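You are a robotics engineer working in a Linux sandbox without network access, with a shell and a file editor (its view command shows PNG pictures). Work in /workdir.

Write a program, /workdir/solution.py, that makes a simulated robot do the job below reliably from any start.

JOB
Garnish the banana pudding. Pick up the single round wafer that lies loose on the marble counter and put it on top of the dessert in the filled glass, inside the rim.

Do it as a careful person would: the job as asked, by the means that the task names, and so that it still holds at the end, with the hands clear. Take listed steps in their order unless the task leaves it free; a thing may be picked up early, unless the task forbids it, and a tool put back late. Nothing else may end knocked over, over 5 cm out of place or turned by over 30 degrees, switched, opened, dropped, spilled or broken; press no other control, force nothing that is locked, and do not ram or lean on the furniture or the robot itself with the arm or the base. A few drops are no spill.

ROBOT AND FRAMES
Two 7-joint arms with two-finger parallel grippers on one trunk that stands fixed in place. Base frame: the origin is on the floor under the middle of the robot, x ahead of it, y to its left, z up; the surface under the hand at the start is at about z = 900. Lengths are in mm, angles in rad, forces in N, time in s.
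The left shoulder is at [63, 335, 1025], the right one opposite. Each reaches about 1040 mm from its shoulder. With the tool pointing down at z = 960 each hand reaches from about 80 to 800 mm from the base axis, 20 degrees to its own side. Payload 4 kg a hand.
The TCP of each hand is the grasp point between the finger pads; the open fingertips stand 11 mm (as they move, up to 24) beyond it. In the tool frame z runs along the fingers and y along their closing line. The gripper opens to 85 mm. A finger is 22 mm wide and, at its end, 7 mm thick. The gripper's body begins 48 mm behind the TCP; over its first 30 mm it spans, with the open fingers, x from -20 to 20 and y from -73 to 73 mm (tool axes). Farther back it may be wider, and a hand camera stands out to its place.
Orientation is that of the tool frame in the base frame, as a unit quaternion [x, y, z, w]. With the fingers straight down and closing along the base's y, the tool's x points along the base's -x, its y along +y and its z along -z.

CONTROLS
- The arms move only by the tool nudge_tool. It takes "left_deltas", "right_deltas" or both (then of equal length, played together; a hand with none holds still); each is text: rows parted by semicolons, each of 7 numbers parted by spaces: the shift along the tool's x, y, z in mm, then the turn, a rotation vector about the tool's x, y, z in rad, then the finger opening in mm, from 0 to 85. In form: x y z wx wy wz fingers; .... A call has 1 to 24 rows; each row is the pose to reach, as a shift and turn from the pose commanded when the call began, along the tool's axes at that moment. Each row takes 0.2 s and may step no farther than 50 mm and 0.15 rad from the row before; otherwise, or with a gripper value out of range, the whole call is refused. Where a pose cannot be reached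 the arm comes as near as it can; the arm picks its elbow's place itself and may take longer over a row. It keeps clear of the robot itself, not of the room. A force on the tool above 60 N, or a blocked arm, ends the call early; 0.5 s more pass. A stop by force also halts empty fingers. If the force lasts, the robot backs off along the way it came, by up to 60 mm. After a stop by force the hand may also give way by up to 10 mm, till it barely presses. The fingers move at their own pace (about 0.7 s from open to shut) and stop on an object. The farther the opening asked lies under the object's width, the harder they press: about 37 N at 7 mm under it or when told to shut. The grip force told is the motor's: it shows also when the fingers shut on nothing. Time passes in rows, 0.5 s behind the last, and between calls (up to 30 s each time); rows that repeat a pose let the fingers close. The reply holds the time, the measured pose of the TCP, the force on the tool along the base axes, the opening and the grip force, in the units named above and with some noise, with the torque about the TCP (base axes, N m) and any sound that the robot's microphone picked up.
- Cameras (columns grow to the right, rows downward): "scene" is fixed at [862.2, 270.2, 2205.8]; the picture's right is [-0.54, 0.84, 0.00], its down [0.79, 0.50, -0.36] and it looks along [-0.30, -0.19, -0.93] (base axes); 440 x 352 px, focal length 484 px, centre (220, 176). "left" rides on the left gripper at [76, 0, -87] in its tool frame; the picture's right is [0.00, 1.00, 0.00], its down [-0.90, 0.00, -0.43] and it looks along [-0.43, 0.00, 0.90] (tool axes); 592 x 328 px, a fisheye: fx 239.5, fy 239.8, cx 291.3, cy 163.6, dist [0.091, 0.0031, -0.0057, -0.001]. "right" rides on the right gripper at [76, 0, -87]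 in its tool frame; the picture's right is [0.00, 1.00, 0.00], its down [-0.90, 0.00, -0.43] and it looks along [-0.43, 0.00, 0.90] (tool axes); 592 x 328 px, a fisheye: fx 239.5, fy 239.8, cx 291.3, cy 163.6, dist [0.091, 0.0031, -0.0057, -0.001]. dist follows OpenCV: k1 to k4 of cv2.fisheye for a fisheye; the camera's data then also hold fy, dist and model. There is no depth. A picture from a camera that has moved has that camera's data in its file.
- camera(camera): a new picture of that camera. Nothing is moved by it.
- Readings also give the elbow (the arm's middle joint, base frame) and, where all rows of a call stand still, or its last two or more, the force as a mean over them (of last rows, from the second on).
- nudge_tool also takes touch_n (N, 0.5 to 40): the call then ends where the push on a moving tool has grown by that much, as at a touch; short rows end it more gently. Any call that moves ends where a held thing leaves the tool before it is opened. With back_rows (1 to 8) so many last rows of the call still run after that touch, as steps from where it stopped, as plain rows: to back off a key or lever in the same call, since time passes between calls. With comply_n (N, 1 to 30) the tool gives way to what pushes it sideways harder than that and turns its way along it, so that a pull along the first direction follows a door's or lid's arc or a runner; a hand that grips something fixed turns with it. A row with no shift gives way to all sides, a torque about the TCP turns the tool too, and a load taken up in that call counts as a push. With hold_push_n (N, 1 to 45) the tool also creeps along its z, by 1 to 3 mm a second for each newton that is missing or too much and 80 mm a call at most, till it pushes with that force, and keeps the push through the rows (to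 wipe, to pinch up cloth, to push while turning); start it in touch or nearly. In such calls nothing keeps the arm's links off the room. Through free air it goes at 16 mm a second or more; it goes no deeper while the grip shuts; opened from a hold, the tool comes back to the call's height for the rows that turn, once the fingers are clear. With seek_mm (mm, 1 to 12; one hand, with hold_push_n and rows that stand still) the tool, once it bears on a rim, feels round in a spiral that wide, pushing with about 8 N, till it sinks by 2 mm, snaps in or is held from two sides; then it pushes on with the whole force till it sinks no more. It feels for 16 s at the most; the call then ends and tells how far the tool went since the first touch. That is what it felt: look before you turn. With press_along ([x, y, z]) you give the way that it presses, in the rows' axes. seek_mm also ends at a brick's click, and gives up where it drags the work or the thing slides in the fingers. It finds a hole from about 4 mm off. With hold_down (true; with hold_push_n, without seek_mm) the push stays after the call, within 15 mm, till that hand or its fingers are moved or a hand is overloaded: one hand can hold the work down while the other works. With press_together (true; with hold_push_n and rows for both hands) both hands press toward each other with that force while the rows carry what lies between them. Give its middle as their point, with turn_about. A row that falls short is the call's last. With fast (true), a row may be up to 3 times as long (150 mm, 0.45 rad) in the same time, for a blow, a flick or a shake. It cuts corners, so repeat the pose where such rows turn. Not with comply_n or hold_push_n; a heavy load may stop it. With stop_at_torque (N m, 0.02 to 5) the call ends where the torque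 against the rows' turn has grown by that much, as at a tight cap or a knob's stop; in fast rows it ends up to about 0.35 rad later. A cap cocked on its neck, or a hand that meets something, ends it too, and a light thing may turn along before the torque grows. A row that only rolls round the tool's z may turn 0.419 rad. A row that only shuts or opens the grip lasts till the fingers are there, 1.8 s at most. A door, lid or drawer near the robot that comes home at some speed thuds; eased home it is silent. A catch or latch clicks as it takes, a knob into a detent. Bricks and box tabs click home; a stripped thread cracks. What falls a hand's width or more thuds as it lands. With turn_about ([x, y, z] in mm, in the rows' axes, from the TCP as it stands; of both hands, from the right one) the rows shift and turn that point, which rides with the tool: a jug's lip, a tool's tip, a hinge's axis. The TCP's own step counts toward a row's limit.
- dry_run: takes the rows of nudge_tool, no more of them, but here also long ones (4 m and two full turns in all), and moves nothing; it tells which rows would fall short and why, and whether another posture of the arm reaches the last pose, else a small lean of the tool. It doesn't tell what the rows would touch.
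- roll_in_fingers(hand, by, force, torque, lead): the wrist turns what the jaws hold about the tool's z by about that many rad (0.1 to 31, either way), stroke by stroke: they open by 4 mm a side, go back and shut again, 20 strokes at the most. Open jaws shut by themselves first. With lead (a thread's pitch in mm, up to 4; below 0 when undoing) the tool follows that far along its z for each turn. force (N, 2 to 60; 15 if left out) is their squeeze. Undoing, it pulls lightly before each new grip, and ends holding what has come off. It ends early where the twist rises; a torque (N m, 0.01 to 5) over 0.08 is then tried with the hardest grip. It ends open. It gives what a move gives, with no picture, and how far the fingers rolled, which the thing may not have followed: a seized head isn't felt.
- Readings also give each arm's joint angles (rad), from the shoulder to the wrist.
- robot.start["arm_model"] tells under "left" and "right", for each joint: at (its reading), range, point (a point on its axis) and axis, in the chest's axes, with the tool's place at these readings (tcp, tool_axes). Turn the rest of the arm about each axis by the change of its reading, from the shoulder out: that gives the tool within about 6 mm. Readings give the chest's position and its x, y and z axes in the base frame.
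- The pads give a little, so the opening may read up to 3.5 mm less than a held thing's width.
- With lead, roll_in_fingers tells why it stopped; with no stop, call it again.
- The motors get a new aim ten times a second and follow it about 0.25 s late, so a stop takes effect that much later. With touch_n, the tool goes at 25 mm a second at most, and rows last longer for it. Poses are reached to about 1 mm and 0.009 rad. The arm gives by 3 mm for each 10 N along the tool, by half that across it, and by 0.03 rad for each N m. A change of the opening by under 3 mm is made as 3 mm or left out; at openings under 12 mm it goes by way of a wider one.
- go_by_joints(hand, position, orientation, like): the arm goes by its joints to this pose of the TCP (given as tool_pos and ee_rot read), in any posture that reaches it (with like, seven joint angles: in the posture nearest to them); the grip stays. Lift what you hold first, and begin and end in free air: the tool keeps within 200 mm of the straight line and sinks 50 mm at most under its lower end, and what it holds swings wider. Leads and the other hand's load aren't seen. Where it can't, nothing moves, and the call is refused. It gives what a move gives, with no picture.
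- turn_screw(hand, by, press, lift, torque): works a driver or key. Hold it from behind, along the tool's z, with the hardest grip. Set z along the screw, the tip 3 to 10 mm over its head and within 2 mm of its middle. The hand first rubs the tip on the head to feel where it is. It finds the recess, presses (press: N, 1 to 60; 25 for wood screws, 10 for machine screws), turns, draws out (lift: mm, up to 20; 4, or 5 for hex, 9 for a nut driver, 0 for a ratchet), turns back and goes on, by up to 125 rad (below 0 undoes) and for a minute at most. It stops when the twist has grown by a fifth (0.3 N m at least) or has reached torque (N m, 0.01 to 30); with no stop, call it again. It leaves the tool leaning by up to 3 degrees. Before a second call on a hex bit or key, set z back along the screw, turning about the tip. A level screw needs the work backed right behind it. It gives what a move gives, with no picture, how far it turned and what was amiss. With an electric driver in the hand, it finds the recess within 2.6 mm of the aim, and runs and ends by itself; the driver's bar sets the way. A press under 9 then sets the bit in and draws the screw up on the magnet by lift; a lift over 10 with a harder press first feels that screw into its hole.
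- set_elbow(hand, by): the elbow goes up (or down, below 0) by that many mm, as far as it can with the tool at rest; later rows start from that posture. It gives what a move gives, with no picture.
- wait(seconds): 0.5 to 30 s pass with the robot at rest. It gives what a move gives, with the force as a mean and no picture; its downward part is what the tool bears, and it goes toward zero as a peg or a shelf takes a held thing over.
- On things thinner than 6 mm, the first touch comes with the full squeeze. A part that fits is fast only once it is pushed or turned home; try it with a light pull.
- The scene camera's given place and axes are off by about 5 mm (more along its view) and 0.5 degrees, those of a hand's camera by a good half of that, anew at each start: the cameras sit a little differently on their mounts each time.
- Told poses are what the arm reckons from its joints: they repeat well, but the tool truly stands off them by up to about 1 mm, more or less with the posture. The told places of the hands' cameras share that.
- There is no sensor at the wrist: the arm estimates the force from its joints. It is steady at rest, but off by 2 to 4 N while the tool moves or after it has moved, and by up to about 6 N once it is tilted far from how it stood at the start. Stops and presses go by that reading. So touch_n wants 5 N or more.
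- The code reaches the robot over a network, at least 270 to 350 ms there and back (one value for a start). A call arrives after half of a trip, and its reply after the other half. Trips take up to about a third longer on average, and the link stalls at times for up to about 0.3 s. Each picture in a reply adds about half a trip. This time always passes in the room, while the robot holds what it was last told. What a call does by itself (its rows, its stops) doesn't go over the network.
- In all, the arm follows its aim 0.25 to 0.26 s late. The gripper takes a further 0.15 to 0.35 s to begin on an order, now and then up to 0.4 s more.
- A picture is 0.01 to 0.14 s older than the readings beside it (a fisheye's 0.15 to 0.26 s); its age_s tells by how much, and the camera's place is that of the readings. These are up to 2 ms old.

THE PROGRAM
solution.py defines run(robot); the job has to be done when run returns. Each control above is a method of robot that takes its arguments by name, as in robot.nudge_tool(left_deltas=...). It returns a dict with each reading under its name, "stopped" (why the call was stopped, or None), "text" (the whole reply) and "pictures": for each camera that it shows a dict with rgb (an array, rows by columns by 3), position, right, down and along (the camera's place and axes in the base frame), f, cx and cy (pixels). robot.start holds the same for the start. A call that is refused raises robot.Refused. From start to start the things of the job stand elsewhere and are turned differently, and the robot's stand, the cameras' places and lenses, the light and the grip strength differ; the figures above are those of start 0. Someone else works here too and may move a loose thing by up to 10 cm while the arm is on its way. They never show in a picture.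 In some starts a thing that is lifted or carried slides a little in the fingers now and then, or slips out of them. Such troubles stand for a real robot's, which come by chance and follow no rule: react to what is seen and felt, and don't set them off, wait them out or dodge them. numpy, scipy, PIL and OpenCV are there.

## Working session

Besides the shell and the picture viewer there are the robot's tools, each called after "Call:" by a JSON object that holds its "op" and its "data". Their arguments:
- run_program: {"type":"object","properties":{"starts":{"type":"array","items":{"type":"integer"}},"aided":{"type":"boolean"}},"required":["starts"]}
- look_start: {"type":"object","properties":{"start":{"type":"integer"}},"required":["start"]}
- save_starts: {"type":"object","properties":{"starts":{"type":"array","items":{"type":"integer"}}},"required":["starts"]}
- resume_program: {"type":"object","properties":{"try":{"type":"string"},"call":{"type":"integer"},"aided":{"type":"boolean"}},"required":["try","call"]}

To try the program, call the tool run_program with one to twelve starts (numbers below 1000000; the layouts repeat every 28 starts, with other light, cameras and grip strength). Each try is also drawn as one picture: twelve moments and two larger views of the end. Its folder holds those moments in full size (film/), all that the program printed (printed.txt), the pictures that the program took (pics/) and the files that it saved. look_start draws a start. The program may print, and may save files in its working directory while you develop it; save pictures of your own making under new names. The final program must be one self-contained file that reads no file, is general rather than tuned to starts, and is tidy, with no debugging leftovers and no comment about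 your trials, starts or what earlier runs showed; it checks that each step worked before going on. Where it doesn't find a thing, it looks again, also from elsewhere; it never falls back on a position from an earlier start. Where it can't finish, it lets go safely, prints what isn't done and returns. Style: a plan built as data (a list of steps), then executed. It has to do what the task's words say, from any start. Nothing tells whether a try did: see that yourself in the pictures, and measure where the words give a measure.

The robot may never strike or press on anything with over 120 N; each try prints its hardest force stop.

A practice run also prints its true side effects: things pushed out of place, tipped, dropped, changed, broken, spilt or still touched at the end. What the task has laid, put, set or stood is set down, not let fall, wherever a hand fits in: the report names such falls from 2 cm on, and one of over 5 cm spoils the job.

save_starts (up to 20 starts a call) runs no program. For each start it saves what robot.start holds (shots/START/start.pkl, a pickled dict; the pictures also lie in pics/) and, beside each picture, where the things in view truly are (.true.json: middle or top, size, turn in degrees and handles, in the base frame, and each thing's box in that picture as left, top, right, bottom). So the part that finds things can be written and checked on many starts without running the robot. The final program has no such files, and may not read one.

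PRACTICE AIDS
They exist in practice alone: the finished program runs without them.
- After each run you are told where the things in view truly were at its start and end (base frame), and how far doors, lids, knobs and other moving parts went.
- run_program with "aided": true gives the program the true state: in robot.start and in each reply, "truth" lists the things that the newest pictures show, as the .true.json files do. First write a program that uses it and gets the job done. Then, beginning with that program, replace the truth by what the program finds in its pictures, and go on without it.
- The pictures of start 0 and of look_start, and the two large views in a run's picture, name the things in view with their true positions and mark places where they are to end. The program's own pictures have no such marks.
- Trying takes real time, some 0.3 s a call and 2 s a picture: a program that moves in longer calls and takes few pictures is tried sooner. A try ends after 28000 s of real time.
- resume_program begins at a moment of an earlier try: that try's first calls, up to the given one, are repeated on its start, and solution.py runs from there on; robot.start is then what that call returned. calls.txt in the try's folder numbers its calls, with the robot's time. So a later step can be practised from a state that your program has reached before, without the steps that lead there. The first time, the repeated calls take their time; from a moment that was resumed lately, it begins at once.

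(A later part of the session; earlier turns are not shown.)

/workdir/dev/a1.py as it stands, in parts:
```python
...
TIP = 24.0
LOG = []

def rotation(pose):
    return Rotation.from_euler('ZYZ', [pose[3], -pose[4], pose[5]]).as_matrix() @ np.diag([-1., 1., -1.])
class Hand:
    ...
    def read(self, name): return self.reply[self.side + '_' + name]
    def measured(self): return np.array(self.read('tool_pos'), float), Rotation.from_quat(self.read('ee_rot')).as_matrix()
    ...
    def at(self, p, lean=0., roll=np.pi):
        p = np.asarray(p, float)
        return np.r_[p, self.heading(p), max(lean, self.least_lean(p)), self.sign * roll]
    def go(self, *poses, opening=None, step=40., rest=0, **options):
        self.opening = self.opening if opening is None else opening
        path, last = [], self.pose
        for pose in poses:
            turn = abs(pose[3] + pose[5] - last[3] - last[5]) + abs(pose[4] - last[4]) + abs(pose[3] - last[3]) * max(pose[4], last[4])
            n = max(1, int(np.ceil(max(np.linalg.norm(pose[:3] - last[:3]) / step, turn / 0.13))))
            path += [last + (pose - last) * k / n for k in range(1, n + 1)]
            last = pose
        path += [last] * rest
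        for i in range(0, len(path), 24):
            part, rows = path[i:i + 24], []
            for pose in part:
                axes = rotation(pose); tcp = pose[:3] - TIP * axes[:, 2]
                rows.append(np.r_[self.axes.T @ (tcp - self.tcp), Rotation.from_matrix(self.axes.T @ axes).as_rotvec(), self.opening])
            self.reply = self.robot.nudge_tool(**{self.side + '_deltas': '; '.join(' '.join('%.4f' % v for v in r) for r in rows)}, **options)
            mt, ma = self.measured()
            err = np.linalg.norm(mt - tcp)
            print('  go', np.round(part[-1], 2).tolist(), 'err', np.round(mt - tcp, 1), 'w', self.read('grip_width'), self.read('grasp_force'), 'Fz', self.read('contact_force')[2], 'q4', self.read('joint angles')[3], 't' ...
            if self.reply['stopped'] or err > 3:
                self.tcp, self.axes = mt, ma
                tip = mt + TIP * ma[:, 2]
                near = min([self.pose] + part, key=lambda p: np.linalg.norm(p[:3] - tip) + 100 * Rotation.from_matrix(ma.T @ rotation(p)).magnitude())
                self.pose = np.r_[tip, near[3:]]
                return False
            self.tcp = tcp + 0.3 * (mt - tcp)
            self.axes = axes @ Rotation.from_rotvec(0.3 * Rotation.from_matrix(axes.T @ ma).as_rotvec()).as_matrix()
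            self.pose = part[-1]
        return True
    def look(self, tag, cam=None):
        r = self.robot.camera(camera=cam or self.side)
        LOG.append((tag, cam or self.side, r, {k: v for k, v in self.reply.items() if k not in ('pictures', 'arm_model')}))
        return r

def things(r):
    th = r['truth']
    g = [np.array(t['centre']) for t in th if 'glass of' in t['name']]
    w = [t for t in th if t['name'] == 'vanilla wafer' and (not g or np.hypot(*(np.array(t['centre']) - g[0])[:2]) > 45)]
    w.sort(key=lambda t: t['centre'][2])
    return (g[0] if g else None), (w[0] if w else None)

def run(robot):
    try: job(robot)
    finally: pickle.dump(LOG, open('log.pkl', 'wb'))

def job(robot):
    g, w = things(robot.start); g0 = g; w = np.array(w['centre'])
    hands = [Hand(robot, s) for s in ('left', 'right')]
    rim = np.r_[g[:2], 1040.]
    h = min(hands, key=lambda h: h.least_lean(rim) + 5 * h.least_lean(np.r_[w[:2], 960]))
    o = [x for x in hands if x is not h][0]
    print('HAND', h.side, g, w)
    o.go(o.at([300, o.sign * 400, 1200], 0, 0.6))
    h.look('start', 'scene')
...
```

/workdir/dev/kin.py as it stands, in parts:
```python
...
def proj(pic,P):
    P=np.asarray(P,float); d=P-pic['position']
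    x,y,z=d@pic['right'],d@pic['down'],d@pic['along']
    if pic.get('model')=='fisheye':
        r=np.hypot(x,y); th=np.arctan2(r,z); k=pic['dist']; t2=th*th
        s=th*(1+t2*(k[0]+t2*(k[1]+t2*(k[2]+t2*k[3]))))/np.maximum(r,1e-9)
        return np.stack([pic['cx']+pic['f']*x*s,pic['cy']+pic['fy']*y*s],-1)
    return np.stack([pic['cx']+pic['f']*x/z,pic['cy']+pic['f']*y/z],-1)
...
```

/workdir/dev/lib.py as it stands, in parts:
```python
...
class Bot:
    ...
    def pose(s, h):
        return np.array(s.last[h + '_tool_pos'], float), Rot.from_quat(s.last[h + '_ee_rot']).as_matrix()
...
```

Call:
{"op": "run_program", "data": {"starts": [1,2,6,11], "aided": true}}

```text
start 1: the program ran to its end; ended at 113 s after 66 calls; force stops 0; side effects: none; picture: runs/010_start1/film.png
truly, at the start (base frame, mm): vanilla wafer middle [426.0, -108.0, 904.0], turned -12.0 degrees; glass of banana pudding middle [865.0, -77.0, 980.0], turned -92.0 degrees
truly, at the end (base frame, mm): vanilla wafer middle [877.0, -81.0, 1014.0], turned 57.0 degrees; glass of banana pudding middle [865.0, -77.0, 980.0], turned -92.0 degrees; vanilla wafer middle [867.0, -90.0, 1005.0], turned -92.0 degrees; vanilla wafer middle [863.0, -61.0, 1009.0], turned -114.0 degrees; banana slice middle [785.0, -248.0, 937.0], turned 74.0 degrees; banana slice middle [797.0, -219.0, 934.0], turned -38.0 degrees; banana slice middle [817.0, -198.0, 931.0], turned -120.0 degrees; vanilla wafer middle [876.0, -59.0, 999.0], turned 62.0 degrees; banana slice middle [816.0, -246.0, 931.0], turned 46.0 degrees; banana slice middle [816.0, -276.0, 939.0], turned -150.0 degrees; banana slice middle [851.0, -159.0, 936.0], turned 159.0 degrees; embossed plate middle [852.0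, -224.0, 929.0], turned -78.0 degrees; banana slice middle [868.0, -218.0, 939.0], turned 99.0 degrees; banana slice middle [880.0, -154.0, 940.0], turned -10.0 degrees; banana slice middle [847.0, -271.0, 932.0], turned 129.0 degrees; banana slice middle [878.0, -216.0, 940.0], turned -81.0 degrees
truly, parts that move: kitchen scale tare button slides from 0 (shut) to 2 (open) mm: -0 at the start, -0 to -0 on the way, -0 at the end; left dish cupboard door turns from 0 (shut) to 108 (open) degrees: 0 at the start, 0 to 0 on the way, 0 at the end
, -77., 980.]), {'name': 'vanilla wafer', 'centre': [751.0, -133.0, 924.0], 'size': [29.0, 28.0, 8.0], 'yaw': 170.0, 'tilt': 180, 'foot_top_z': [920.0, 928.0]})
  go [350.0, -300.0, 1150.0, 0.12, 0.0, -0.6] err [-0.5  1.   0.4] w 85.1 0.0 Fz 0.3 q4 1.501 t 76.0  []
  go [751.0, -133.0, 1010.0, 0.29, 0.2, -0.6] err [-0.6  0.3 -1.8] w 85.1 0.1 Fz 0.4 q4 0.36 t 80.0  []
ABOVE {'name': 'vanilla wafer', 'centre': [751.0, -133.0, 924.0], 'size': [29.0, 28.0, 8.0], 'yaw': 170.0, 'tilt': 180, 'foot_top_z': [920.0, 928.0]}
  go [751.0, -133.0, 945.0, 0.29, 0.12, -0.6] err [ 0.1 -0.4  0.1] w 39.5 0.2 Fz 0.3 q4 0.367 t 82.4  []
NEAR {'name': 'vanilla wafer', 'centre': [751.0, -133.0, 924.0], 'size': [29.0, 28.0, 8.0], 'yaw': 170.0, 'tilt': 180, 'foot_top_z': [920.0, 928.0]}
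  go [751.0, -133.0, 925.0, 0.29, 0.1, -0.6] err [ 0.2 -0.  -0.8] w 39.5 0.1 Fz 0.0 q4 0.377 t 84.9  []
  go [751.0, -133.0, 914.0, 0.29, 0.09, -0.6] err [-0.2  0.6  6.3] w 40.1 0.1 Fz 1.2 q4 0.372 t 87.3 stopped in row 8 (right hand): the force on the tool changed by as much as was asked; the  []
DOWN {'name': 'vanilla wafer', 'centre': [751.0, -133.0, 924.0], 'size': [29.0, 28.0, 8.0], 'yaw': 170.0, 'tilt': 180, 'foot_top_z': [920.0, 928.0]}
  go [750.96, -132.48, 920.31, 0.29, 0.1, -0.6] err [-0.1 -0.2  1.3] w 26.8 9.1 Fz 1.5 q4 0.351 t 90.6 stopped in row 5 (right hand): the held thing left the tool; the commanded pose is now the []
GRIP 26.8 9.1
  go [751.0, -133.0, 942.0, 0.29, 0.12, -0.6] err [-0.1 -0.1  0.1] w 26.8 9.1 Fz -1.3 q4 0.37 t 92.1  []
  go [779.32, -104.54, 1062.0, 0.31, 0.62, -3.14] err [-0.7 -0.3 -0.4] w 26.8 9.2 Fz -0.5 q4 1.061 t 98.2  []
STAGE [865. -77. 980.]
  go [870.71, -75.16, 1055.0, 0.31, 0.62, -3.14] err [-0.1  0.1  1.4] w 26.8 9.3 Fz -0.6 q4 0.393 t 101.5  []
OVER [865. -77. 980.]
  go [870.71, -75.16, 1042.5, 0.31, 0.62, -3.14] err [ 0.4 -0.2  0.4] w 26.8 9.6 Fz -1.1 q4 0.461 t 103.8  []
  go [870.71, -75.16, 1042.5, 0.31, 0.62, -3.14] err [ 0.5 -0.4  0.5] w 30.4 0.1 Fz -0.9 q4 0.461 t 106.1  []
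  go [868.81, -75.78, 1065.0, 0.31, 0.63, -3.14] err [-0.5  0.6  0.2] w 30.4 0.0 Fz -0.4 q4 0.403 t 107.7  []
  go [798.36, -98.42, 1080.0, 0.31, 0.6, -3.14] err [-0.2 -0.2  0.4] w 85.1 0.2 Fz -0.7 q4 0.855 t 109.7  []
END [[12.0, -4.0, 1014.0, 125], [-27.0, 12.0, 1003.0, 64], [-2.0, 16.0, 1009.0, 153], [2.0, -13.0, 1005.0, 0], [11.0, 18.0, 999.0, 155]] [0. 0. 0.]
  go [626.99, -153.49, 1170.0, 0.31, 0.3, -3.14] err [ 1.5  0.2 -0.5] w 85.1 0.1 Fz -0.8 q4 0.799 t 112.9  []

start 2: the program ran to its end; ended at 59 s after 36 calls; force stops 0; side effects: none; picture: runs/010_start2/film.png
truly, at the start (base frame, mm): vanilla wafer middle [539.0, 106.0, 904.0], turned 4.0 degrees; glass of banana pudding middle [815.0, -27.0, 980.0], turned -92.0 degrees
truly, at the end (base frame, mm): vanilla wafer middle [836.0, -22.0, 1016.0], turned -85.0 degrees; glass of banana pudding middle [815.0, -27.0, 980.0], turned -92.0 degrees; vanilla wafer middle [793.0, -41.0, 1007.0], turned -62.0 degrees; banana slice middle [735.0, -198.0, 937.0], turned 74.0 degrees; banana slice middle [747.0, -169.0, 934.0], turned -38.0 degrees; vanilla wafer middle [817.0, -40.0, 1005.0], turned -92.0 degrees; vanilla wafer middle [813.0, -11.0, 1009.0], turned -114.0 degrees; banana slice middle [767.0, -148.0, 931.0], turned -120.0 degrees; banana slice middle [766.0, -196.0, 931.0], turned 46.0 degrees; banana slice middle [766.0, -226.0, 939.0], turned -150.0 degrees; vanilla wafer middle [826.0, -9.0, 999.0], turned 62.0 degrees; banana slice middle [801.0, -109.0, 936.0], turned 159.0 degrees; embossed plate middle [802.0, -174.0, 929.0], turned -78.0 degrees; banana slice middle [818.0, -168.0, 939.0], turned 99.0 degrees; banana slice middle [797.0, -221.0,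 932.0], turned 129.0 degrees; banana slice middle [828.0, -166.0, 940.0], turned -81.0 degrees
truly, parts that move: kitchen scale tare button slides from 0 (shut) to 2 (open) mm: -0 at the start, -0 to -0 on the way, -0 at the end
': [29.0, 28.0, 8.0], 'yaw': 4.0, 'tilt': 0, 'foot_top_z': [900.0, 908.0]})
  go [629.89, -102.71, 1100.0, 0.39, 0.3, -3.14] err [ 0.5 -0.   0.2] w 85.2 0.0 Fz 0.8 q4 1.011 t 19.1  []
  go [545.99, 89.95, 998.46, 0.72, 0.02, -0.8] err [-0.7 -0.3  0.4] w 85.2 0.0 Fz 0.4 q4 0.578 t 25.2  []
  go [539.0, 106.0, 990.0, 0.75, 0.0, -0.6] err [-0.3 -0.2 -0.2] w 85.2 0.1 Fz 1.0 q4 0.49 t 26.6  []
ABOVE {'name': 'vanilla wafer', 'centre': [539.0, 106.0, 904.0], 'size': [29.0, 28.0, 8.0], 'yaw': 4.0, 'tilt': 0, 'foot_top_z': [900.0, 908.0]}
  go [539.0, 106.0, 925.0, 0.75, 0.0, -0.6] err [-0.4  0.3  0.5] w 40.0 0.0 Fz 0.0 q4 0.712 t 29.1  []
NEAR {'name': 'vanilla wafer', 'centre': [539.0, 106.0, 904.0], 'size': [29.0, 28.0, 8.0], 'yaw': 4.0, 'tilt': 0, 'foot_top_z': [900.0, 908.0]}
  go [539.0, 106.0, 905.0, 0.75, 0.0, -0.6] err [ 0.  -0.2  0.6] w 40.0 0.1 Fz -0.2 q4 0.759 t 30.9  []
  go [539.0, 106.0, 894.0, 0.75, 0.0, -0.6] err [-0.1  0.2  4.4] w 39.6 0.1 Fz 1.8 q4 0.775 t 33.4 stopped in row 8 (right hand): the force on the tool changed by as much as was asked; the  []
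DOWN {'name': 'vanilla wafer', 'centre': [539.0, 106.0, 904.0], 'size': [29.0, 28.0, 8.0], 'yaw': 4.0, 'tilt': 0, 'foot_top_z': [900.0, 908.0]}
  go [538.86, 106.15, 898.4, 0.75, 0.0, -0.6] err [-0.2 -0.   1.4] w 27.6 6.9 Fz 3.0 q4 0.778 t 36.1  []
GRIP 27.6 6.9
  go [539.0, 106.0, 922.0, 0.75, 0.0, -0.6] err [ 0.1  0.  -0.6] w 27.6 7.4 Fz -2.0 q4 0.726 t 37.6  []
  go [648.59, 10.99, 950.0, 0.54, 0.31, -3.14] err [0.3 0.3 0.3] w 27.6 7.3 Fz -0.8 q4 1.115 t 43.7  []
  go [731.7, -61.07, 1062.0, 0.39, 0.54, -3.14] err [-0.2 -1.   0.1] w 27.6 7.3 Fz 0.1 q4 1.052 t 45.7  []
STAGE [815. -27. 980.]
  go [820.55, -24.73, 1055.0, 0.39, 0.54, -3.14] err [-0.2 -0.6 -0.9] w 27.6 7.9 Fz -0.5 q4 0.407 t 48.2  []
OVER [815. -27. 980.]
  go [820.55, -24.73, 1042.5, 0.39, 0.54, -3.14] err [ 0.3  0.2 -0.1] w 27.6 7.2 Fz 2.0 q4 0.464 t 50.6  []
  go [820.55, -24.73, 1042.5, 0.39, 0.54, -3.14] err [ 0.3  0.2 -0.2] w 30.4 0.2 Fz 2.0 q4 0.463 t 52.9  []
  go [818.7, -25.49, 1065.0, 0.39, 0.54, -3.14] err [-0.4 -0.5  0.1] w 30.4 0.0 Fz -0.1 q4 0.372 t 54.3  []
  go [750.21, -53.5, 1080.0, 0.39, 0.6, -3.14] err [-0.8  0.2 -0.8] w 84.8 0.0 Fz 0.5 q4 1.026 t 56.2  []
END [[21.0, 5.0, 1016.0, 60], [-22.0, -14.0, 1007.0, 118], [2.0, -13.0, 1005.0, 0], [-2.0, 16.0, 1009.0, 153], [11.0, 18.0, 999.0, 155]] [0. 0. 0.]
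  go [583.61, -121.64, 1170.0, 0.39, 0.3, -3.14] err [-0.5  0.6 -0.7] w 84.8 0.1 Fz -0.5 q4 0.963 t 58.7  []

start 6: the program ran to its end; ended at 107 s after 72 calls; force stops 1, the hardest at 60 N; side effects: none; picture: runs/010_start6/film.png
truly, at the start (base frame, mm): vanilla wafer middle [497.0, 230.0, 904.0], turned -134.0 degrees; glass of banana pudding middle [865.0, -27.0, 980.0], turned -92.0 degrees
truly, at the end (base frame, mm): glass of banana pudding middle [865.0, -27.0, 980.0], turned -92.0 degrees; vanilla wafer middle [843.0, -41.0, 1007.0], turned -62.0 degrees; vanilla wafer middle [863.0, -11.0, 1009.0], turned -114.0 degrees; vanilla wafer middle [876.0, -9.0, 999.0], turned 62.0 degrees; vanilla wafer middle [867.0, -40.0, 1005.0], turned -92.0 degrees; can cap middle [991.0, 26.0, 1108.0], turned -58.0 degrees; banana slice middle [851.0, -109.0, 936.0], turned 159.0 degrees; banana slice middle [817.0, -148.0, 931.0], turned -120.0 degrees; banana slice middle [797.0, -169.0, 934.0], turned -38.0 degrees; serving spoon middle [856.0, 251.0, 913.0], turned -6.0 degrees; banana slice middle [880.0, -104.0, 940.0], turned -10.0 degrees; banana slice middle [785.0, -198.0, 937.0], turned 74.0 degrees; whipped cream can middle [991.0, 26.0, 1004.0], turned -58.0 degrees; banana slice middle [876.0, -134.0, 932.0], turned 74.0 degrees; stemless glass middle [770.0, 390.0, 960.0], turned -92.0 degrees; banana slice middle [816.0, -196.0, 931.0], turned 46.0 degrees
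truly, parts that move: kitchen scale tare button slides from 0 (shut) to 2 (open) mm: -0 at the start, -0 to -0 on the way, -0 at the end; top utensil unit drawer slides from 0 (shut) to 475 (open) mm: 0 at the start, 0 to 0 on the way, 0 at the end; second utensil unit drawer slides from 0 (shut) to 475 (open) mm: 0 at the start, 0 to 0 on the way, 0 at the end
0.12, 0.0, 0.6] err [ 0.3 -0.1  0.3] w 85.2 0.0 Fz 0.6 q4 1.494 t 78.1  []
  go [496.0, 232.0, 990.0, -0.23, 0.0, 0.6] err [ 0.6 -0.1 -0.6] w 85.2 0.0 Fz 0.9 q4 1.52 t 80.9  []
ABOVE {'name': 'vanilla wafer', 'centre': [496.0, 232.0, 904.0], 'size': [29.0, 28.0, 8.0], 'yaw': -138.0, 'tilt': 0, 'foot_top_z': [900.0, 908.0]}
  go [496.0, 232.0, 925.0, -0.23, 0.0, 0.6] err [-0.4  0.2 -0.1] w 39.6 0.0 Fz -0.5 q4 1.651 t 83.3  []
NEAR {'name': 'vanilla wafer', 'centre': [496.0, 232.0, 904.0], 'size': [29.0, 28.0, 8.0], 'yaw': -138.0, 'tilt': 0, 'foot_top_z': [900.0, 908.0]}
  go [496.0, 232.0, 905.0, -0.23, 0.0, 0.6] err [-0.2 -0.2 -0.8] w 39.6 0.2 Fz 1.5 q4 1.684 t 85.1  []
  go [496.0, 232.0, 894.0, -0.23, 0.0, 0.6] err [-0.3 -0.1  4.9] w 39.6 0.0 Fz 1.8 q4 1.695 t 87.7 stopped in row 8 (left hand): the force on the tool changed by as much as was asked; the c []
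DOWN {'name': 'vanilla wafer', 'centre': [496.0, 232.0, 904.0], 'size': [29.0, 28.0, 8.0], 'yaw': -138.0, 'tilt': 0, 'foot_top_z': [900.0, 908.0]}
  go [495.64, 231.99, 898.9, -0.23, 0.0, 0.6] err [0.5 0.2 2.5] w 26.4 0.7 Fz 4.5 q4 1.698 t 90.1  []
GRIP 26.4 0.7
  go [496.0, 232.0, 922.0, -0.23, 0.0, 0.6] err [-0.4  0.2 -0.7] w 25.5 0.1 Fz -0.4 q4 1.665 t 91.5  []
SLIP [ 4.96000000e+02  2.32000000e+02  9.22000000e+02 -2.31426099e-01
  0.00000000e+00  6.00000000e-01] ht_joint angles: [0.129, -0.14, 0.325, 1.408, 0.049, 1.866, 2.48]
right_elbow: [4.9, -343.2, 1442.0]
left joints allow a turn about the tool's z of: [1.571, -6.283]
chest position: [0.0, 0.2, 1024.8]
chest axes: [[1.0, 0.0, 0.0], [0.0, 1.0, 0.0], [0.0, 0.0, 1.0]]
stops so far: 1, the hardest at 60 N
  go [496.0, 232.0, 1060.0, -0.23, 0.0, 0.6] err [ 0.   0.1 -0.5] w 84.9 0.1 Fz 0.7 q4 1.344 t 93.8  []
AFTER SLIP (array([865., -27., 980.]), {'name': 'vanilla wafer', 'centre': [496.0, 233.0, 904.0], 'size': [29.0, 28.0, 8.0], 'yaw': -138.0, 'tilt': 0, 'foot_top_z': [900.0, 908.0]})
  go [350.0, 300.0, 1150.0, -0.12, 0.0, 0.6] err [-0.9  0.4 -0.6] w 84.9 0.1 Fz 0.1 q4 1.501 t 96.2  []
  go [801.18, 1.75, 1080.0, -0.42, 0.6, 3.14] err [0.4 0.4 0.7] w 84.9 0.0 Fz 1.4 q4 0.593 t 102.7  []
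  go [801.18, 1.75, 1080.0, -0.42, 0.6, 3.14] err [-0.  -0.9 -0.5] w 84.9 0.2 Fz 1.4 q4 0.597 t 104.5  []
END [[-369.0, 260.0, 904.0, 0], [-22.0, -14.0, 1007.0, 118], [-2.0, 16.0, 1009.0, 153], [2.0, -13.0, 1005.0, 0], [11.0, 18.0, 999.0, 155]] [0. 0. 0.]
  go [637.06, 75.67, 1170.0, -0.42, 0.3, 3.14] err [-0.5  0.9 -0.3] w 84.9 0.0 Fz 1.0 q4 0.595 t 107.2  []

start 11: the program ran to its end; ended at 103 s after 72 calls; force stops 0; side effects: none; picture: runs/010_start11/film.png
truly, at the start (base frame, mm): vanilla wafer middle [397.0, 223.0, 904.0], turned -6.0 degrees; glass of banana pudding middle [865.0, 23.0, 980.0], turned -92.0 degrees
truly, at the end (base frame, mm): vanilla wafer middle [394.0, 224.0, 904.0], turned -5.0 degrees; glass of banana pudding middle [865.0, 23.0, 980.0], turned -92.0 degrees; vanilla wafer middle [843.0, 9.0, 1007.0], turned -62.0 degrees; vanilla wafer middle [863.0, 39.0, 1009.0], turned -114.0 degrees; vanilla wafer middle [867.0, 10.0, 1005.0], turned -92.0 degrees; vanilla wafer middle [876.0, 41.0, 999.0], turned 62.0 degrees; can cap middle [991.0, 76.0, 1108.0], turned -58.0 degrees; banana slice middle [851.0, -59.0, 936.0], turned 159.0 degrees; banana slice middle [817.0, -98.0, 931.0], turned -120.0 degrees; banana slice middle [797.0, -119.0, 934.0], turned -38.0 degrees; banana slice middle [880.0, -54.0, 940.0], turned -10.0 degrees; banana slice middle [785.0, -148.0, 937.0], turned 74.0 degrees; serving spoon middle [856.0, 301.0, 913.0], turned -6.0 degrees; banana slice middle [876.0, -84.0, 932.0], turned 74.0 degrees; whipped cream can middle [991.0, 76.0, 1004.0], turned -58.0 degrees; banana slice middle [816.0, -146.0, 931.0], turned 46.0 degrees
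truly, parts that move: kitchen scale tare button slides from 0 (shut) to 2 (open) mm: -0 at the start, -0 to -0 on the way, -0 at the end; top utensil unit drawer slides from 0 (shut) to 475 (open) mm: 0 at the start, 0 to 0 on the way, 0 at the end; left dish cupboard door turns from 0 (shut) to 108 (open) degrees: 0 at the start, 0 to 0 on the way, 0 at the end
 0.0, 0.6] err [-0.5  0.7  0.4] w 85.1 0.1 Fz -0.6 q4 1.501 t 76.0  []
  go [394.0, 225.0, 990.0, -0.32, 0.0, 0.6] err [-0.1  0.2 -0.5] w 85.1 0.1 Fz -0.7 q4 1.815 t 78.5  []
ABOVE {'name': 'vanilla wafer', 'centre': [394.0, 225.0, 904.0], 'size': [29.0, 28.0, 8.0], 'yaw': -5.0, 'tilt': 0, 'foot_top_z': [900.0, 908.0]}
  go [394.0, 225.0, 925.0, -0.32, 0.0, 0.6] err [ 0.   0.  -0.1] w 39.9 0.1 Fz -0.3 q4 1.955 t 81.0  []
NEAR {'name': 'vanilla wafer', 'centre': [394.0, 225.0, 904.0], 'size': [29.0, 28.0, 8.0], 'yaw': -5.0, 'tilt': 0, 'foot_top_z': [900.0, 908.0]}
  go [394.0, 225.0, 905.0, -0.32, 0.0, 0.6] err [-0.1 -0.1 -0.2] w 39.9 0.0 Fz 0.0 q4 1.991 t 82.7  []
  go [394.0, 225.0, 894.0, -0.32, 0.0, 0.6] err [ 0.  -0.2  4. ] w 39.9 0.0 Fz -0.1 q4 2.004 t 85.3 stopped in row 8 (left hand): the force on the tool changed by as much as was asked; the c []
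DOWN {'name': 'vanilla wafer', 'centre': [394.0, 225.0, 904.0], 'size': [29.0, 28.0, 8.0], 'yaw': -5.0, 'tilt': 0, 'foot_top_z': [900.0, 908.0]}
  go [394.0, 224.8, 898.0, -0.32, 0.0, 0.6] err [ 0.5 -0.2  3.3] w 25.7 1.4 Fz 4.9 q4 2.0 t 88.0  []
GRIP 25.7 1.4
  go [394.0, 225.0, 922.0, -0.32, 0.0, 0.6] err [-0.1  0.2 -3.2] w 24.8 0.0 Fz -0.8 q4 1.962 t 89.5  []
SLIP [ 3.93757399e+02  2.25179834e+02  9.18800432e+02 -3.18110898e-01
  0.00000000e+00  6.00000000e-01] th: 85.1
right_grasp_force: 0.1
right_joint angles: [0.182, -0.143, 0.37, 1.408, 0.052, 1.866, 2.471]
right_elbow: [4.0, -346.1, 1442.0]
left joints allow a turn about the tool's z of: [0.524, -6.283]
chest position: [-0.0, 0.0, 1024.8]
chest axes: [[1.0, 0.0, 0.0], [0.0, 1.0, 0.0], [0.0, 0.0, 1.0]]
  go [393.76, 225.18, 1060.0, -0.32, 0.0, 0.6] err [ 0.  -0.1  0.5] w 85.1 0.1 Fz -1.8 q4 1.637 t 91.6  []
AFTER SLIP (array([865.,  23., 980.]), {'name': 'vanilla wafer', 'centre': [394.0, 224.0, 904.0], 'size': [29.0, 28.0, 8.0], 'yaw': -5.0, 'tilt': 0, 'foot_top_z': [900.0, 908.0]})
  go [350.0, 300.0, 1150.0, -0.12, 0.0, 0.6] err [-1.3  0.4  0. ] w 85.1 0.1 Fz -2.1 q4 1.506 t 93.7  []
  go [799.74, 48.31, 1080.0, -0.37, 0.6, 3.14] err [ 0.7  1.1 -0.2] w 85.1 0.1 Fz -1.0 q4 0.74 t 99.5  []
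  go [799.74, 48.31, 1080.0, -0.37, 0.6, 3.14] err [ 0.3  0.9 -0. ] w 85.1 0.1 Fz -0.7 q4 0.742 t 100.5  []
END [[-471.0, 201.0, 904.0, 0], [-22.0, -14.0, 1007.0, 118], [-2.0, 16.0, 1009.0, 153], [2.0, -13.0, 1005.0, 0], [11.0, 18.0, 999.0, 155]] [0. 0. 0.]
  go [631.92, 113.4, 1170.0, -0.37, 0.3, 3.14] err [-0.7 -0.1 -0. ] w 85.1 0.0 Fz -0.9 q4 0.723 t 103.1  []
```

```bash
cd /workdir; f(){ grep -E '^  go|^GRIP|^SLIP|^DOWN|^AFTER|HAND' $1/printed.txt | sed -E "s/'name': 'vanilla wafer', //; s/'size[^]]*\], //; s/stopped in row ([0-9]+) \([a-z]+ hand\): (.{25}).*/STOP\1 \2/; s/ \[\]$//; s/q4 [0-9.]+ //; s/\(array\([^)]*\), //; s/'foot.*//" | cut -c1-150; }; f runs/010_start1 | sed -n '1p;14,42p'; echo; f runs/010_start6 | grep -E 'STOP|GRIP|w 2[0-9]' | head -14
```

```text
HAND right [865. -77. 980.] [ 426. -108.  904.]
DOWN {'centre': [426.0, -108.0, 904.0], 'yaw': -12.0, 'tilt': 0, 
  go [425.99, -108.15, 898.5, 0.56, 0.0, -0.6] err [ 0.2 -0.6  1.4] w 27.6 5.4 Fz 2.1 t 36.4 
GRIP 27.6 5.4
  go [426.0, -108.0, 922.0, 0.56, 0.0, -0.6] err [0.1 0.1 0.1] w 27.6 5.5 Fz -1.4 t 37.8 
  go [659.59, -105.71, 948.88, 0.39, 0.41, -3.04] err [-156.8    0.8  -16.8] w 25.3 0.1 Fz -0.2 t 40.5 STOP8 the held thing left the t
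SLIP [ 4.96570270e+02 -1.07170921e+02  9.30280860e+02  5.10385029e-01
  go [496.57, -107.17, 1060.0, 0.51, 0.12, -1.31] err [ 0.3 -0.3  0.1] w 85.1 0.1 Fz -1.3 t 42.1 
AFTER SLIP {'centre': [459.0, -129.0, 904.0], 'yaw': -46.0, 'tilt': 0, 
  go [350.0, -300.0, 1150.0, 0.12, 0.0, -0.6] err [1.3 0.4 0.1] w 85.1 0.0 Fz -0.5 t 45.6 
  go [459.0, -129.0, 990.0, 0.48, 0.0, -0.6] err [-0.1 -0.6  0.5] w 85.1 0.0 Fz -0.2 t 49.2 
  go [459.0, -129.0, 925.0, 0.48, 0.0, -0.6] err [-0.1 -0.7  0. ] w 39.5 0.0 Fz -0.4 t 51.7 
  go [459.0, -129.0, 905.0, 0.48, 0.0, -0.6] err [ 0.3 -0.4  0.2] w 39.5 0.1 Fz -0.2 t 53.4 
  go [459.0, -129.0, 894.0, 0.48, 0.0, -0.6] err [ 0.  -0.3  4.6] w 39.5 0.1 Fz -0.3 t 56.0 STOP8 the force on the tool cha
DOWN {'centre': [459.0, -129.0, 904.0], 'yaw': -46.0, 'tilt': 0, 
  go [459.05, -129.21, 898.6, 0.48, 0.0, -0.6] err [ 0.3 -0.4  1. ] w 27.6 4.8 Fz 1.4 t 58.3 
GRIP 27.6 4.8
  go [459.0, -129.0, 922.0, 0.48, 0.0, -0.6] err [-0.6 -0.6  0.1] w 27.6 5.0 Fz -0.8 t 59.9 
  go [669.64, -112.91, 950.0, 0.37, 0.41, -3.14] err [ 0.3  0.8 -1. ] w 27.6 4.6 Fz 0.3 t 66.0 
  go [779.32, -104.54, 1062.0, 0.31, 0.62, -3.14] err [-25.4  -1.2 -28.2] w 25.6 0.2 Fz -0.5 t 67.7 STOP5 the held thing left the t
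SLIP [ 7.52663920e+02 -1.05825910e+02  1.03297664e+03  3.30122998e-01
  go [752.66, -105.83, 1060.0, 0.33, 0.55, -3.14] err [-0.1 -0.5  0.5] w 85.1 0.1 Fz -0.1 t 69.7 
AFTER SLIP {'centre': [751.0, -133.0, 924.0], 'yaw': 170.0, 'tilt': 180, 
  go [350.0, -300.0, 1150.0, 0.12, 0.0, -0.6] err [-0.5  1.   0.4] w 85.1 0.0 Fz 0.3 t 76.0 
  go [751.0, -133.0, 1010.0, 0.29, 0.2, -0.6] err [-0.6  0.3 -1.8] w 85.1 0.1 Fz 0.4 t 80.0 
  go [751.0, -133.0, 945.0, 0.29, 0.12, -0.6] err [ 0.1 -0.4  0.1] w 39.5 0.2 Fz 0.3 t 82.4 
  go [751.0, -133.0, 925.0, 0.29, 0.1, -0.6] err [ 0.2 -0.  -0.8] w 39.5 0.1 Fz 0.0 t 84.9 
  go [751.0, -133.0, 914.0, 0.29, 0.09, -0.6] err [-0.2  0.6  6.3] w 40.1 0.1 Fz 1.2 t 87.3 STOP8 the force on the tool cha
DOWN {'centre': [751.0, -133.0, 924.0], 'yaw': 170.0, 'tilt': 180, 
  go [750.96, -132.48, 920.31, 0.29, 0.1, -0.6] err [-0.1 -0.2  1.3] w 26.8 9.1 Fz 1.5 t 90.6 STOP5 the held thing left the t

  go [497.0, 230.0, 894.0, -0.24, 0.0, 0.6] err [ 0.2 -0.3  4.8] w 40.8 0.5 Fz 1.4 t 33.7 STOP8 the force on the tool cha
  go [497.15, 229.69, 898.8, -0.24, 0.0, 0.6] err [ 1.2 -0.8  2.9] w 26.4 1.4 Fz 4.7 t 36.2 
GRIP 26.4 1.4
  go [497.0, 230.0, 922.0, -0.24, 0.0, 0.6] err [-1.4  1.4 -2.7] w 25.5 0.1 Fz -1.0 t 37.7 
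  go [496.0, 231.0, 894.0, -0.23, 0.0, 0.6] err [0.5 0.3 4.9] w 39.9 0.0 Fz 1.7 t 51.5 STOP8 the force on the tool cha
  go [496.52, 231.45, 898.9, -0.23, 0.0, 0.6] err [0.1 0.  2.2] w 27.6 6.4 Fz 4.4 t 53.9 
GRIP 27.6 6.4
  go [496.0, 231.0, 922.0, -0.23, 0.0, 0.6] err [-0.2 -0.5 -4.5] w 24.9 0.1 Fz -0.3 t 55.2 STOP3 the held thing left the t
  go [496.0, 231.0, 894.0, -0.23, 0.0, 0.6] err [-0.1  0.1  4.5] w 40.5 0.1 Fz 1.2 t 69.6 STOP8 the force on the tool cha
  go [495.9, 231.1, 898.5, -0.23, 0.0, 0.6] err [0.7 0.8 3.6] w 25.5 0.6 Fz 2.6 t 71.6 STOP3 the force on the tool pas
GRIP 25.5 0.6
  go [496.0, 231.0, 922.0, -0.23, 0.0, 0.6] err [-0.8  0.1 -0.9] w 25.5 0.1 Fz -0.1 t 73.4 
  go [496.0, 232.0, 894.0, -0.23, 0.0, 0.6] err [-0.3 -0.1  4.9] w 39.6 0.0 Fz 1.8 t 87.7 STOP8 the force on the tool cha
  go [495.64, 231.99, 898.9, -0.23, 0.0, 0.6] err [0.5 0.2 2.5] w 26.4 0.7 Fz 4.5 t 90.1 
```

```bash
cd /workdir; python3 - <<'E'
s=open('dev/a1.py').read()
s=s[:s.index('def job(robot)')]
s=s.replace("            print('  go'","            say('  go'").replace("LOG = []","LOG = []\nOUT = []\ndef say(*a): OUT.append(' '.join(map(str, a)))")
s=s.replace("finally: pickle.dump(LOG, open('log.pkl', 'wb'))","finally:\n        pickle.dump(LOG, open('log.pkl', 'wb')); open('out.txt', 'w').write('\\n'.join(OUT))")
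s=s.replace("if self.reply['stopped'] or err > 3:","if self.reply['stopped'] or err > (3 if free else 99):").replace("self.tcp = tcp + 0.3 * (mt - tcp)","self.tcp = tcp + 0.3 * free * (mt - tcp)").replace("rest=0, **options","rest=0, free=True, **options")
open('dev/base.py','w').write(s)
E
cat > dev/e6.py <<'E'
def job(robot):
    g, w = things(robot.start); w = np.array(w['centre'])
    h = Hand(robot, 'left' if w[1] > 0 else 'right')
    Z = np.array([0, 0, 1., 0, 0, 0])
    def st(tag): return '%s z%.1f F%.1f w%.1f g%.1f %s|' % (tag, h.measured()[0][2], h.read('contact_force')[2], h.read('grip_width'), h.read('grasp_force'), 'STOP:' + h.reply['stopped'][28:62] if h.reply['stopped'] and tag != 'touch' else '')
    h.go(h.at([w[0], w[1], 960], 0, 1.5), opening=38)
    for rep in range(2):
      for S in range(1, 6):
        w = np.array(things(h.look('near'))[1]['centre'])
        h.go(h.at([w[0], w[1], 915], 0, 1.5), h.at([w[0], w[1], 904], 0, 1.5), opening=34 if S == 3 else 38, rest=1)
        h.go(h.at([w[0], w[1], 894], 0, 1.5), step=1.5, touch_n=6); o = 'S%d ' % S + st('touch')
        if S in (1, 4):
            h.go(h.pose - (1.5 if S == 4 else 0) * Z, opening=31, rest=3, free=False); o += st('31')
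            h.go(h.pose, opening=25.5, rest=3, free=False)
        if S == 3:
            h.go(h.pose - Z, rest=1, free=False); o += st('press')
            h.go(h.pose, opening=25.5, rest=3, free=False)
        if S in (2, 5):
            n = 6 if S == 2 else 12
            h.go(h.pose, opening=31, rest=4, hold_push_n=n, free=False); o += st('31')
            h.go(h.pose, opening=25.5, rest=4, hold_push_n=n, free=False)
        o += st('shut')
        h.tcp, h.axes = h.measured(); h.pose[2] = h.tcp[2] - 24; h.tcp[2] -= max(0, h.read('contact_force')[2]) * 0.3
        h.go(h.at([w[0], w[1], 908], 0, 1.5), step=5, free=False); o += st('up')
        if h.read('grasp_force') > 2:
            h.look('held')
            h.go(h.at([w[0] + 50, w[1], 910], 0, 2.5), h.at([w[0], w[1], 908], 0, 1.5), step=25); o += st('wig')
        say('RES', o)
        h.go(h.at([h.pose[0], h.pose[1], 901], 0, 1.5), step=5)
        h.go(h.pose, opening=38, rest=2)
        h.go(h.pose + 30 * Z)
E
cat dev/base.py dev/e6.py > solution.py
```

```text
(no output)
```

Call:
{"op": "run_program", "data": {"starts": [6,11], "aided": true}}

```text
start 6: the program ran to its end; ended at 146 s after 93 calls; force stops 1, the hardest at 60 N; side effects: none; picture: runs/011_start6/film.png
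truly, at the start (base frame, mm): vanilla wafer middle [497.0, 230.0, 904.0], turned -134.0 degrees; glass of banana pudding middle [865.0, -27.0, 980.0], turned -92.0 degrees
truly, at the end (base frame, mm): vanilla wafer middle [486.0, 236.0, 904.0], turned -132.0 degrees; glass of banana pudding middle [865.0, -27.0, 980.0], turned -92.0 degrees; stemless glass middle [770.0, 390.0, 960.0], turned -92.0 degrees; top utensil unit drawer middle [623.0, 480.0, 780.0], slid to 0.0 (shut 0.0, open 475.0); serving spoon middle [856.0, 251.0, 913.0], turned -6.0 degrees; measuring jug middle [475.0, 640.0, 972.0], turned -80.0 degrees; second utensil unit drawer middle [623.0, 480.0, 636.0], slid to 0.0 (shut 0.0, open 475.0); kitchen scale middle [680.0, 610.0, 909.0], turned -86.0 degrees
truly, parts that move: kitchen scale tare button slides from 0 (shut) to 2 (open) mm: -0 at the start, -0 to -0 on the way, -0 at the end; top utensil unit drawer slides from 0 (shut) to 475 (open) mm: 0 at the start, 0 to 0 on the way, 0 at the end; second utensil unit drawer slides from 0 (shut) to 475 (open) mm: 0 at the start, 0 to 0 on the way, 0 at the end

start 11: the program ran to its end; ended at 143 s after 95 calls; force stops 0; side effects: none; picture: runs/011_start11/film.png
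truly, at the start (base frame, mm): vanilla wafer middle [397.0, 223.0, 904.0], turned -6.0 degrees; glass of banana pudding middle [865.0, 23.0, 980.0], turned -92.0 degrees
truly, at the end (base frame, mm): vanilla wafer middle [382.0, 229.0, 904.0], turned 12.0 degrees; glass of banana pudding middle [865.0, 23.0, 980.0], turned -92.0 degrees; top utensil unit drawer middle [623.0, 530.0, 780.0], slid to 0.0 (shut 0.0, open 475.0); kitchen scale tare button middle [598.0, 599.0, 919.0], slid to -0.0 (shut 0.0, open 2.0); stemless glass middle [770.0, 440.0, 960.0], turned -92.0 degrees
truly, parts that move: kitchen scale tare button slides from 0 (shut) to 2 (open) mm: -0 at the start, -0 to -0 on the way, -0 at the end; top utensil unit drawer slides from 0 (shut) to 475 (open) mm: 0 at the start, 0 to 0 on the way, 0 at the end; left dish cupboard door turns from 0 (shut) to 108 (open) degrees: 0 at the start, 0 to 0 on the way, 0 at the end
```

```bash
cd /workdir; for d in $(ls -d runs/* | tail -2); do echo $d; grep RES $d/out.txt | cut -c5-; done
```

```text
runs/011_start11
S1 touch z922.5 F-0.1 w38.0 g0.1 |31 z923.4 F1.9 w30.7 g0.1 |shut z925.7 F6.9 w26.4 g16.4 |up z930.9 F-0.9 w25.1 g0.0 |
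S2 touch z922.5 F-0.7 w38.3 g0.0 |31 z923.4 F6.1 w31.4 g0.7 |shut z924.9 F6.4 w26.4 g2.2 |up z930.5 F-2.3 w25.7 g0.0 STOP:: the held thing left the tool; th|
S3 touch z922.9 F0.6 w34.3 g0.5 |press z922.8 F2.5 w34.6 g0.1 |shut z924.1 F4.7 w27.7 g9.7 |up z930.6 F-2.2 w24.4 g0.1 STOP:: the held thing left the tool; th|
S4 touch z922.5 F0.6 w37.6 g0.0 |31 z923.2 F6.9 w31.4 g1.2 |shut z926.0 F10.4 w24.8 g11.0 |up z930.6 F-0.4 w25.7 g0.1 STOP:: the held thing left the tool; th|
S5 touch z922.2 F1.7 w38.0 g0.2 |31 z923.4 F13.4 w31.4 g1.5 |shut z923.9 F12.2 w24.8 g11.0 |up z929.8 F-0.8 w24.8 g9.6 |wig z930.2 F-2.3 w24.4 g7.6 |
S1 touch z922.5 F-1.2 w38.3 g0.3 |31 z923.2 F1.1 w31.7 g0.2 |shut z923.7 F1.3 w26.1 g1.9 |up z931.1 F-2.1 w26.1 g0.7 |
S2 touch z922.5 F-2.1 w38.0 g0.0 |31 z923.0 F7.7 w31.4 g0.6 |shut z923.5 F6.1 w26.4 g3.8 |up z930.0 F-1.7 w25.1 g0.1 |
S3 touch z922.9 F-2.0 w34.0 g0.1 |press z923.0 F1.4 w34.0 g0.1 |shut z923.9 F2.1 w26.4 g1.5 |up z930.0 F-1.9 w26.1 g0.0 |
S4 touch z922.6 F-1.1 w38.0 g0.5 |31 z923.3 F4.1 w31.4 g0.7 |shut z923.7 F4.6 w26.4 g3.3 |up z930.6 F-1.5 w26.4 g3.3 |wig z930.7 F-1.4 w26.4 g2.9 |
S5 touch z922.3 F-0.2 w38.0 g0.2 |31 z922.6 F11.5 w32.0 g2.3 |shut z923.7 F3.1 w26.1 g0.9 STOP:: the held thing left the tool; th|up z931.3 F-0.9 w25.7 g0.1 |
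runs/011_start6
S1 touch z923.0 F1.5 w37.5 g0.1 |31 z923.8 F2.5 w30.9 g0.0 |shut z926.4 F1.4 w26.1 g1.9 STOP:: the held thing left the tool; th|up z932.0 F-0.7 w25.2 g0.0 |
S2 touch z923.2 F1.5 w38.4 g0.2 |31 z924.0 F6.4 w31.5 g0.5 |shut z925.6 F5.4 w25.5 g2.1 |up z930.3 F-0.3 w24.3 g0.1 STOP:: the held thing left the tool; th|
S3 touch z923.7 F1.9 w33.6 g0.0 |press z923.6 F3.6 w33.6 g0.0 |shut z925.7 F7.0 w25.5 g4.2 |up z931.1 F0.1 w23.7 g0.0 STOP:: the held thing left the tool; th|
S4 touch z923.0 F1.1 w38.1 g0.0 |31 z923.8 F5.7 w31.5 g1.6 |shut z925.0 F6.1 w26.1 g1.0 |up z930.0 F-0.6 w25.5 g0.1 |
S5 touch z923.2 F-0.6 w37.5 g0.1 |31 z923.7 F13.0 w31.2 g2.0 |shut z924.0 F11.0 w26.4 g9.3 |up z928.7 F-1.2 w23.1 g0.1 |
S1 touch z923.0 F2.5 w38.4 g0.1 |31 z924.0 F3.2 w31.2 g0.1 |shut z926.3 F4.1 w24.3 g2.2 STOP:: the force on the tool passed its|up z932.9 F0.6 w26.1 g0.1 |
S2 touch z923.1 F1.1 w38.1 g0.0 |31 z923.7 F6.6 w31.2 g0.8 |shut z924.2 F0.7 w26.4 g8.0 STOP:: the held thing left the tool; th|up z932.0 F0.1 w26.4 g8.2 |wig z931.9 F0.1 w26.4 g8.0 |
S3 touch z923.6 F1.5 w33.6 g0.1 |press z923.5 F3.5 w33.6 g0.0 |shut z924.6 F5.0 w26.4 g5.7 |up z930.8 F-0.1 w23.7 g0.1 |
S4 touch z923.2 F0.7 w38.1 g0.7 |31 z923.5 F4.7 w30.9 g0.2 |shut z924.3 F4.8 w26.4 g2.2 |up z930.9 F-0.6 w25.5 g0.0 |
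S5 touch z923.1 F1.9 w38.1 g0.0 |31 z923.7 F11.5 w31.5 g1.6 |shut z930.2 F20.8 w20.7 g13.2 |up z925.5 F0.6 w29.1 g0.8 STOP:: the held thing left the tool; th|
```

```bash
cd /workdir; cat > dev/e7.py <<'E'
def job(robot):
    g, w = things(robot.start); w = np.array(w['centre'])
    h = Hand(robot, 'left'); o = Hand(robot, 'right')
    Z = np.array([0, 0, 1., 0, 0, 0])
    def st(tag): return '%s z%.1f F%.1f w%.1f g%.1f %s|' % (tag, h.measured()[0][2], h.read('contact_force')[2], h.read('grip_width'), h.read('grasp_force'), 'STOP:' + h.reply['stopped'][28:62] if h.reply['stopped'] and tag != 'touch' else '')
    h.go(h.at([w[0], w[1] + 200, 1200], 0, 1.5))
    # right hand level, camera underneath
    o.go(np.r_[w[0], w[1] - 180, 1120, np.pi / 2, 0.7, -np.pi / 2 - .6])
    o.go(np.r_[w[0], w[1] - 150, 1080, np.pi / 2, 1.2, 0.])
    o.go(np.r_[w[0], w[1] + 50, 1060, np.pi / 2, 1.15, 0.])
    o.go(np.r_[w[0], w[1] + 50, 962, np.pi / 2, 1.15, 0.], step=5, touch_n=8)
    o.look('side')
    o.go(o.pose + 30 * Z)
E
cat dev/base.py dev/e7.py > solution.py
```

```text
(no output)
```

Call:
{"op": "run_program", "data": {"starts": [11], "aided": true}}

```text
start 11: the program ran to its end; ended at 22 s after 7 calls; force stops 0; side effects: none; picture: runs/012_start11/film.png
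truly, at the start (base frame, mm): vanilla wafer middle [397.0, 223.0, 904.0], turned -6.0 degrees; glass of banana pudding middle [865.0, 23.0, 980.0], turned -92.0 degrees
truly, at the end (base frame, mm): vanilla wafer middle [397.0, 223.0, 904.0], turned -6.0 degrees; glass of banana pudding middle [865.0, 23.0, 980.0], turned -92.0 degrees; measuring jug middle [475.0, 690.0, 972.0], turned -80.0 degrees; kitchen scale tare button middle [598.0, 599.0, 919.0], slid to -0.0 (shut 0.0, open 2.0); stemless glass middle [770.0, 440.0, 960.0], turned -92.0 degrees; top utensil unit drawer middle [623.0, 530.0, 780.0], slid to 0.0 (shut 0.0, open 475.0)
truly, parts that move: kitchen scale tare button slides from 0 (shut) to 2 (open) mm: -0 at the start, -0 to -0 on the way, -0 at the end; top utensil unit drawer slides from 0 (shut) to 475 (open) mm: 0 at the start, 0 to 0 on the way, 0 at the end
```

```bash
cd /workdir; d=$(ls -d runs/* | tail -1); cut -c1-170 $d/out.txt; cat > t2.py <<'E'
import sys; sys.path.insert(0,'dev')
from kin import *; import cv2
log=pickle.load(open(sys.argv[1]+'/log.pkl','rb'))
p=log[0][2]['pictures'][log[0][1]]; print(p['position'])
X,Y=np.meshgrid(np.arange(-25,25,.05),np.arange(-12,12,.05))
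uv=proj(p,np.array([397,223,904.])+X[...,None]*np.array([1,0,0])+Y[...,None]*np.array([0,0,-1])).astype('f4')
im=cv2.remap(p['rgb'][:,:,::-1],uv[...,0],uv[...,1],cv2.INTER_CUBIC)
cv2.imwrite('v/b.png',np.hstack([im,cv2.copyMakeBorder(p['rgb'][:,:,::-1],0,480-328,0,0,0)]))
E
python3 t2.py $d
```

```text
  go [397.0, 423.0, 1200.0, 0.26, 0.0, 1.5] err [-0.1  0.6 -0.3] w 85.1 0.0 Fz -0.2 q4 1.18 t 3.5  []
  go [397.0, 43.0, 1120.0, 1.57, 0.7, -2.17] err [0.2 0.4 0.1] w 85.1 0.1 Fz 1.6 q4 1.625 t 7.3  []
  go [397.0, 73.0, 1080.0, 1.57, 1.2, 0.0] err [-0.1 -0.1 -0.3] w 85.1 0.1 Fz 1.0 q4 2.025 t 13.1  []
  go [397.0, 273.0, 1060.0, 1.57, 1.15, 0.0] err [ 0.3 -0.1  0.6] w 85.1 0.0 Fz 0.3 q4 1.712 t 15.2  []
  go [397.0, 273.0, 962.0, 1.57, 1.15, 0.0] err [-0.2  0.2 -0.1] w 85.1 0.1 Fz 1.1 q4 1.808 t 20.0  []
  go [397.0, 273.0, 992.0, 1.57, 1.15, 0.0] err [0.2 0.3 0.7] w 85.1 0.1 Fz 0.0 q4 1.782 t 21.8  []
[396.9 141.7 936.5]
```

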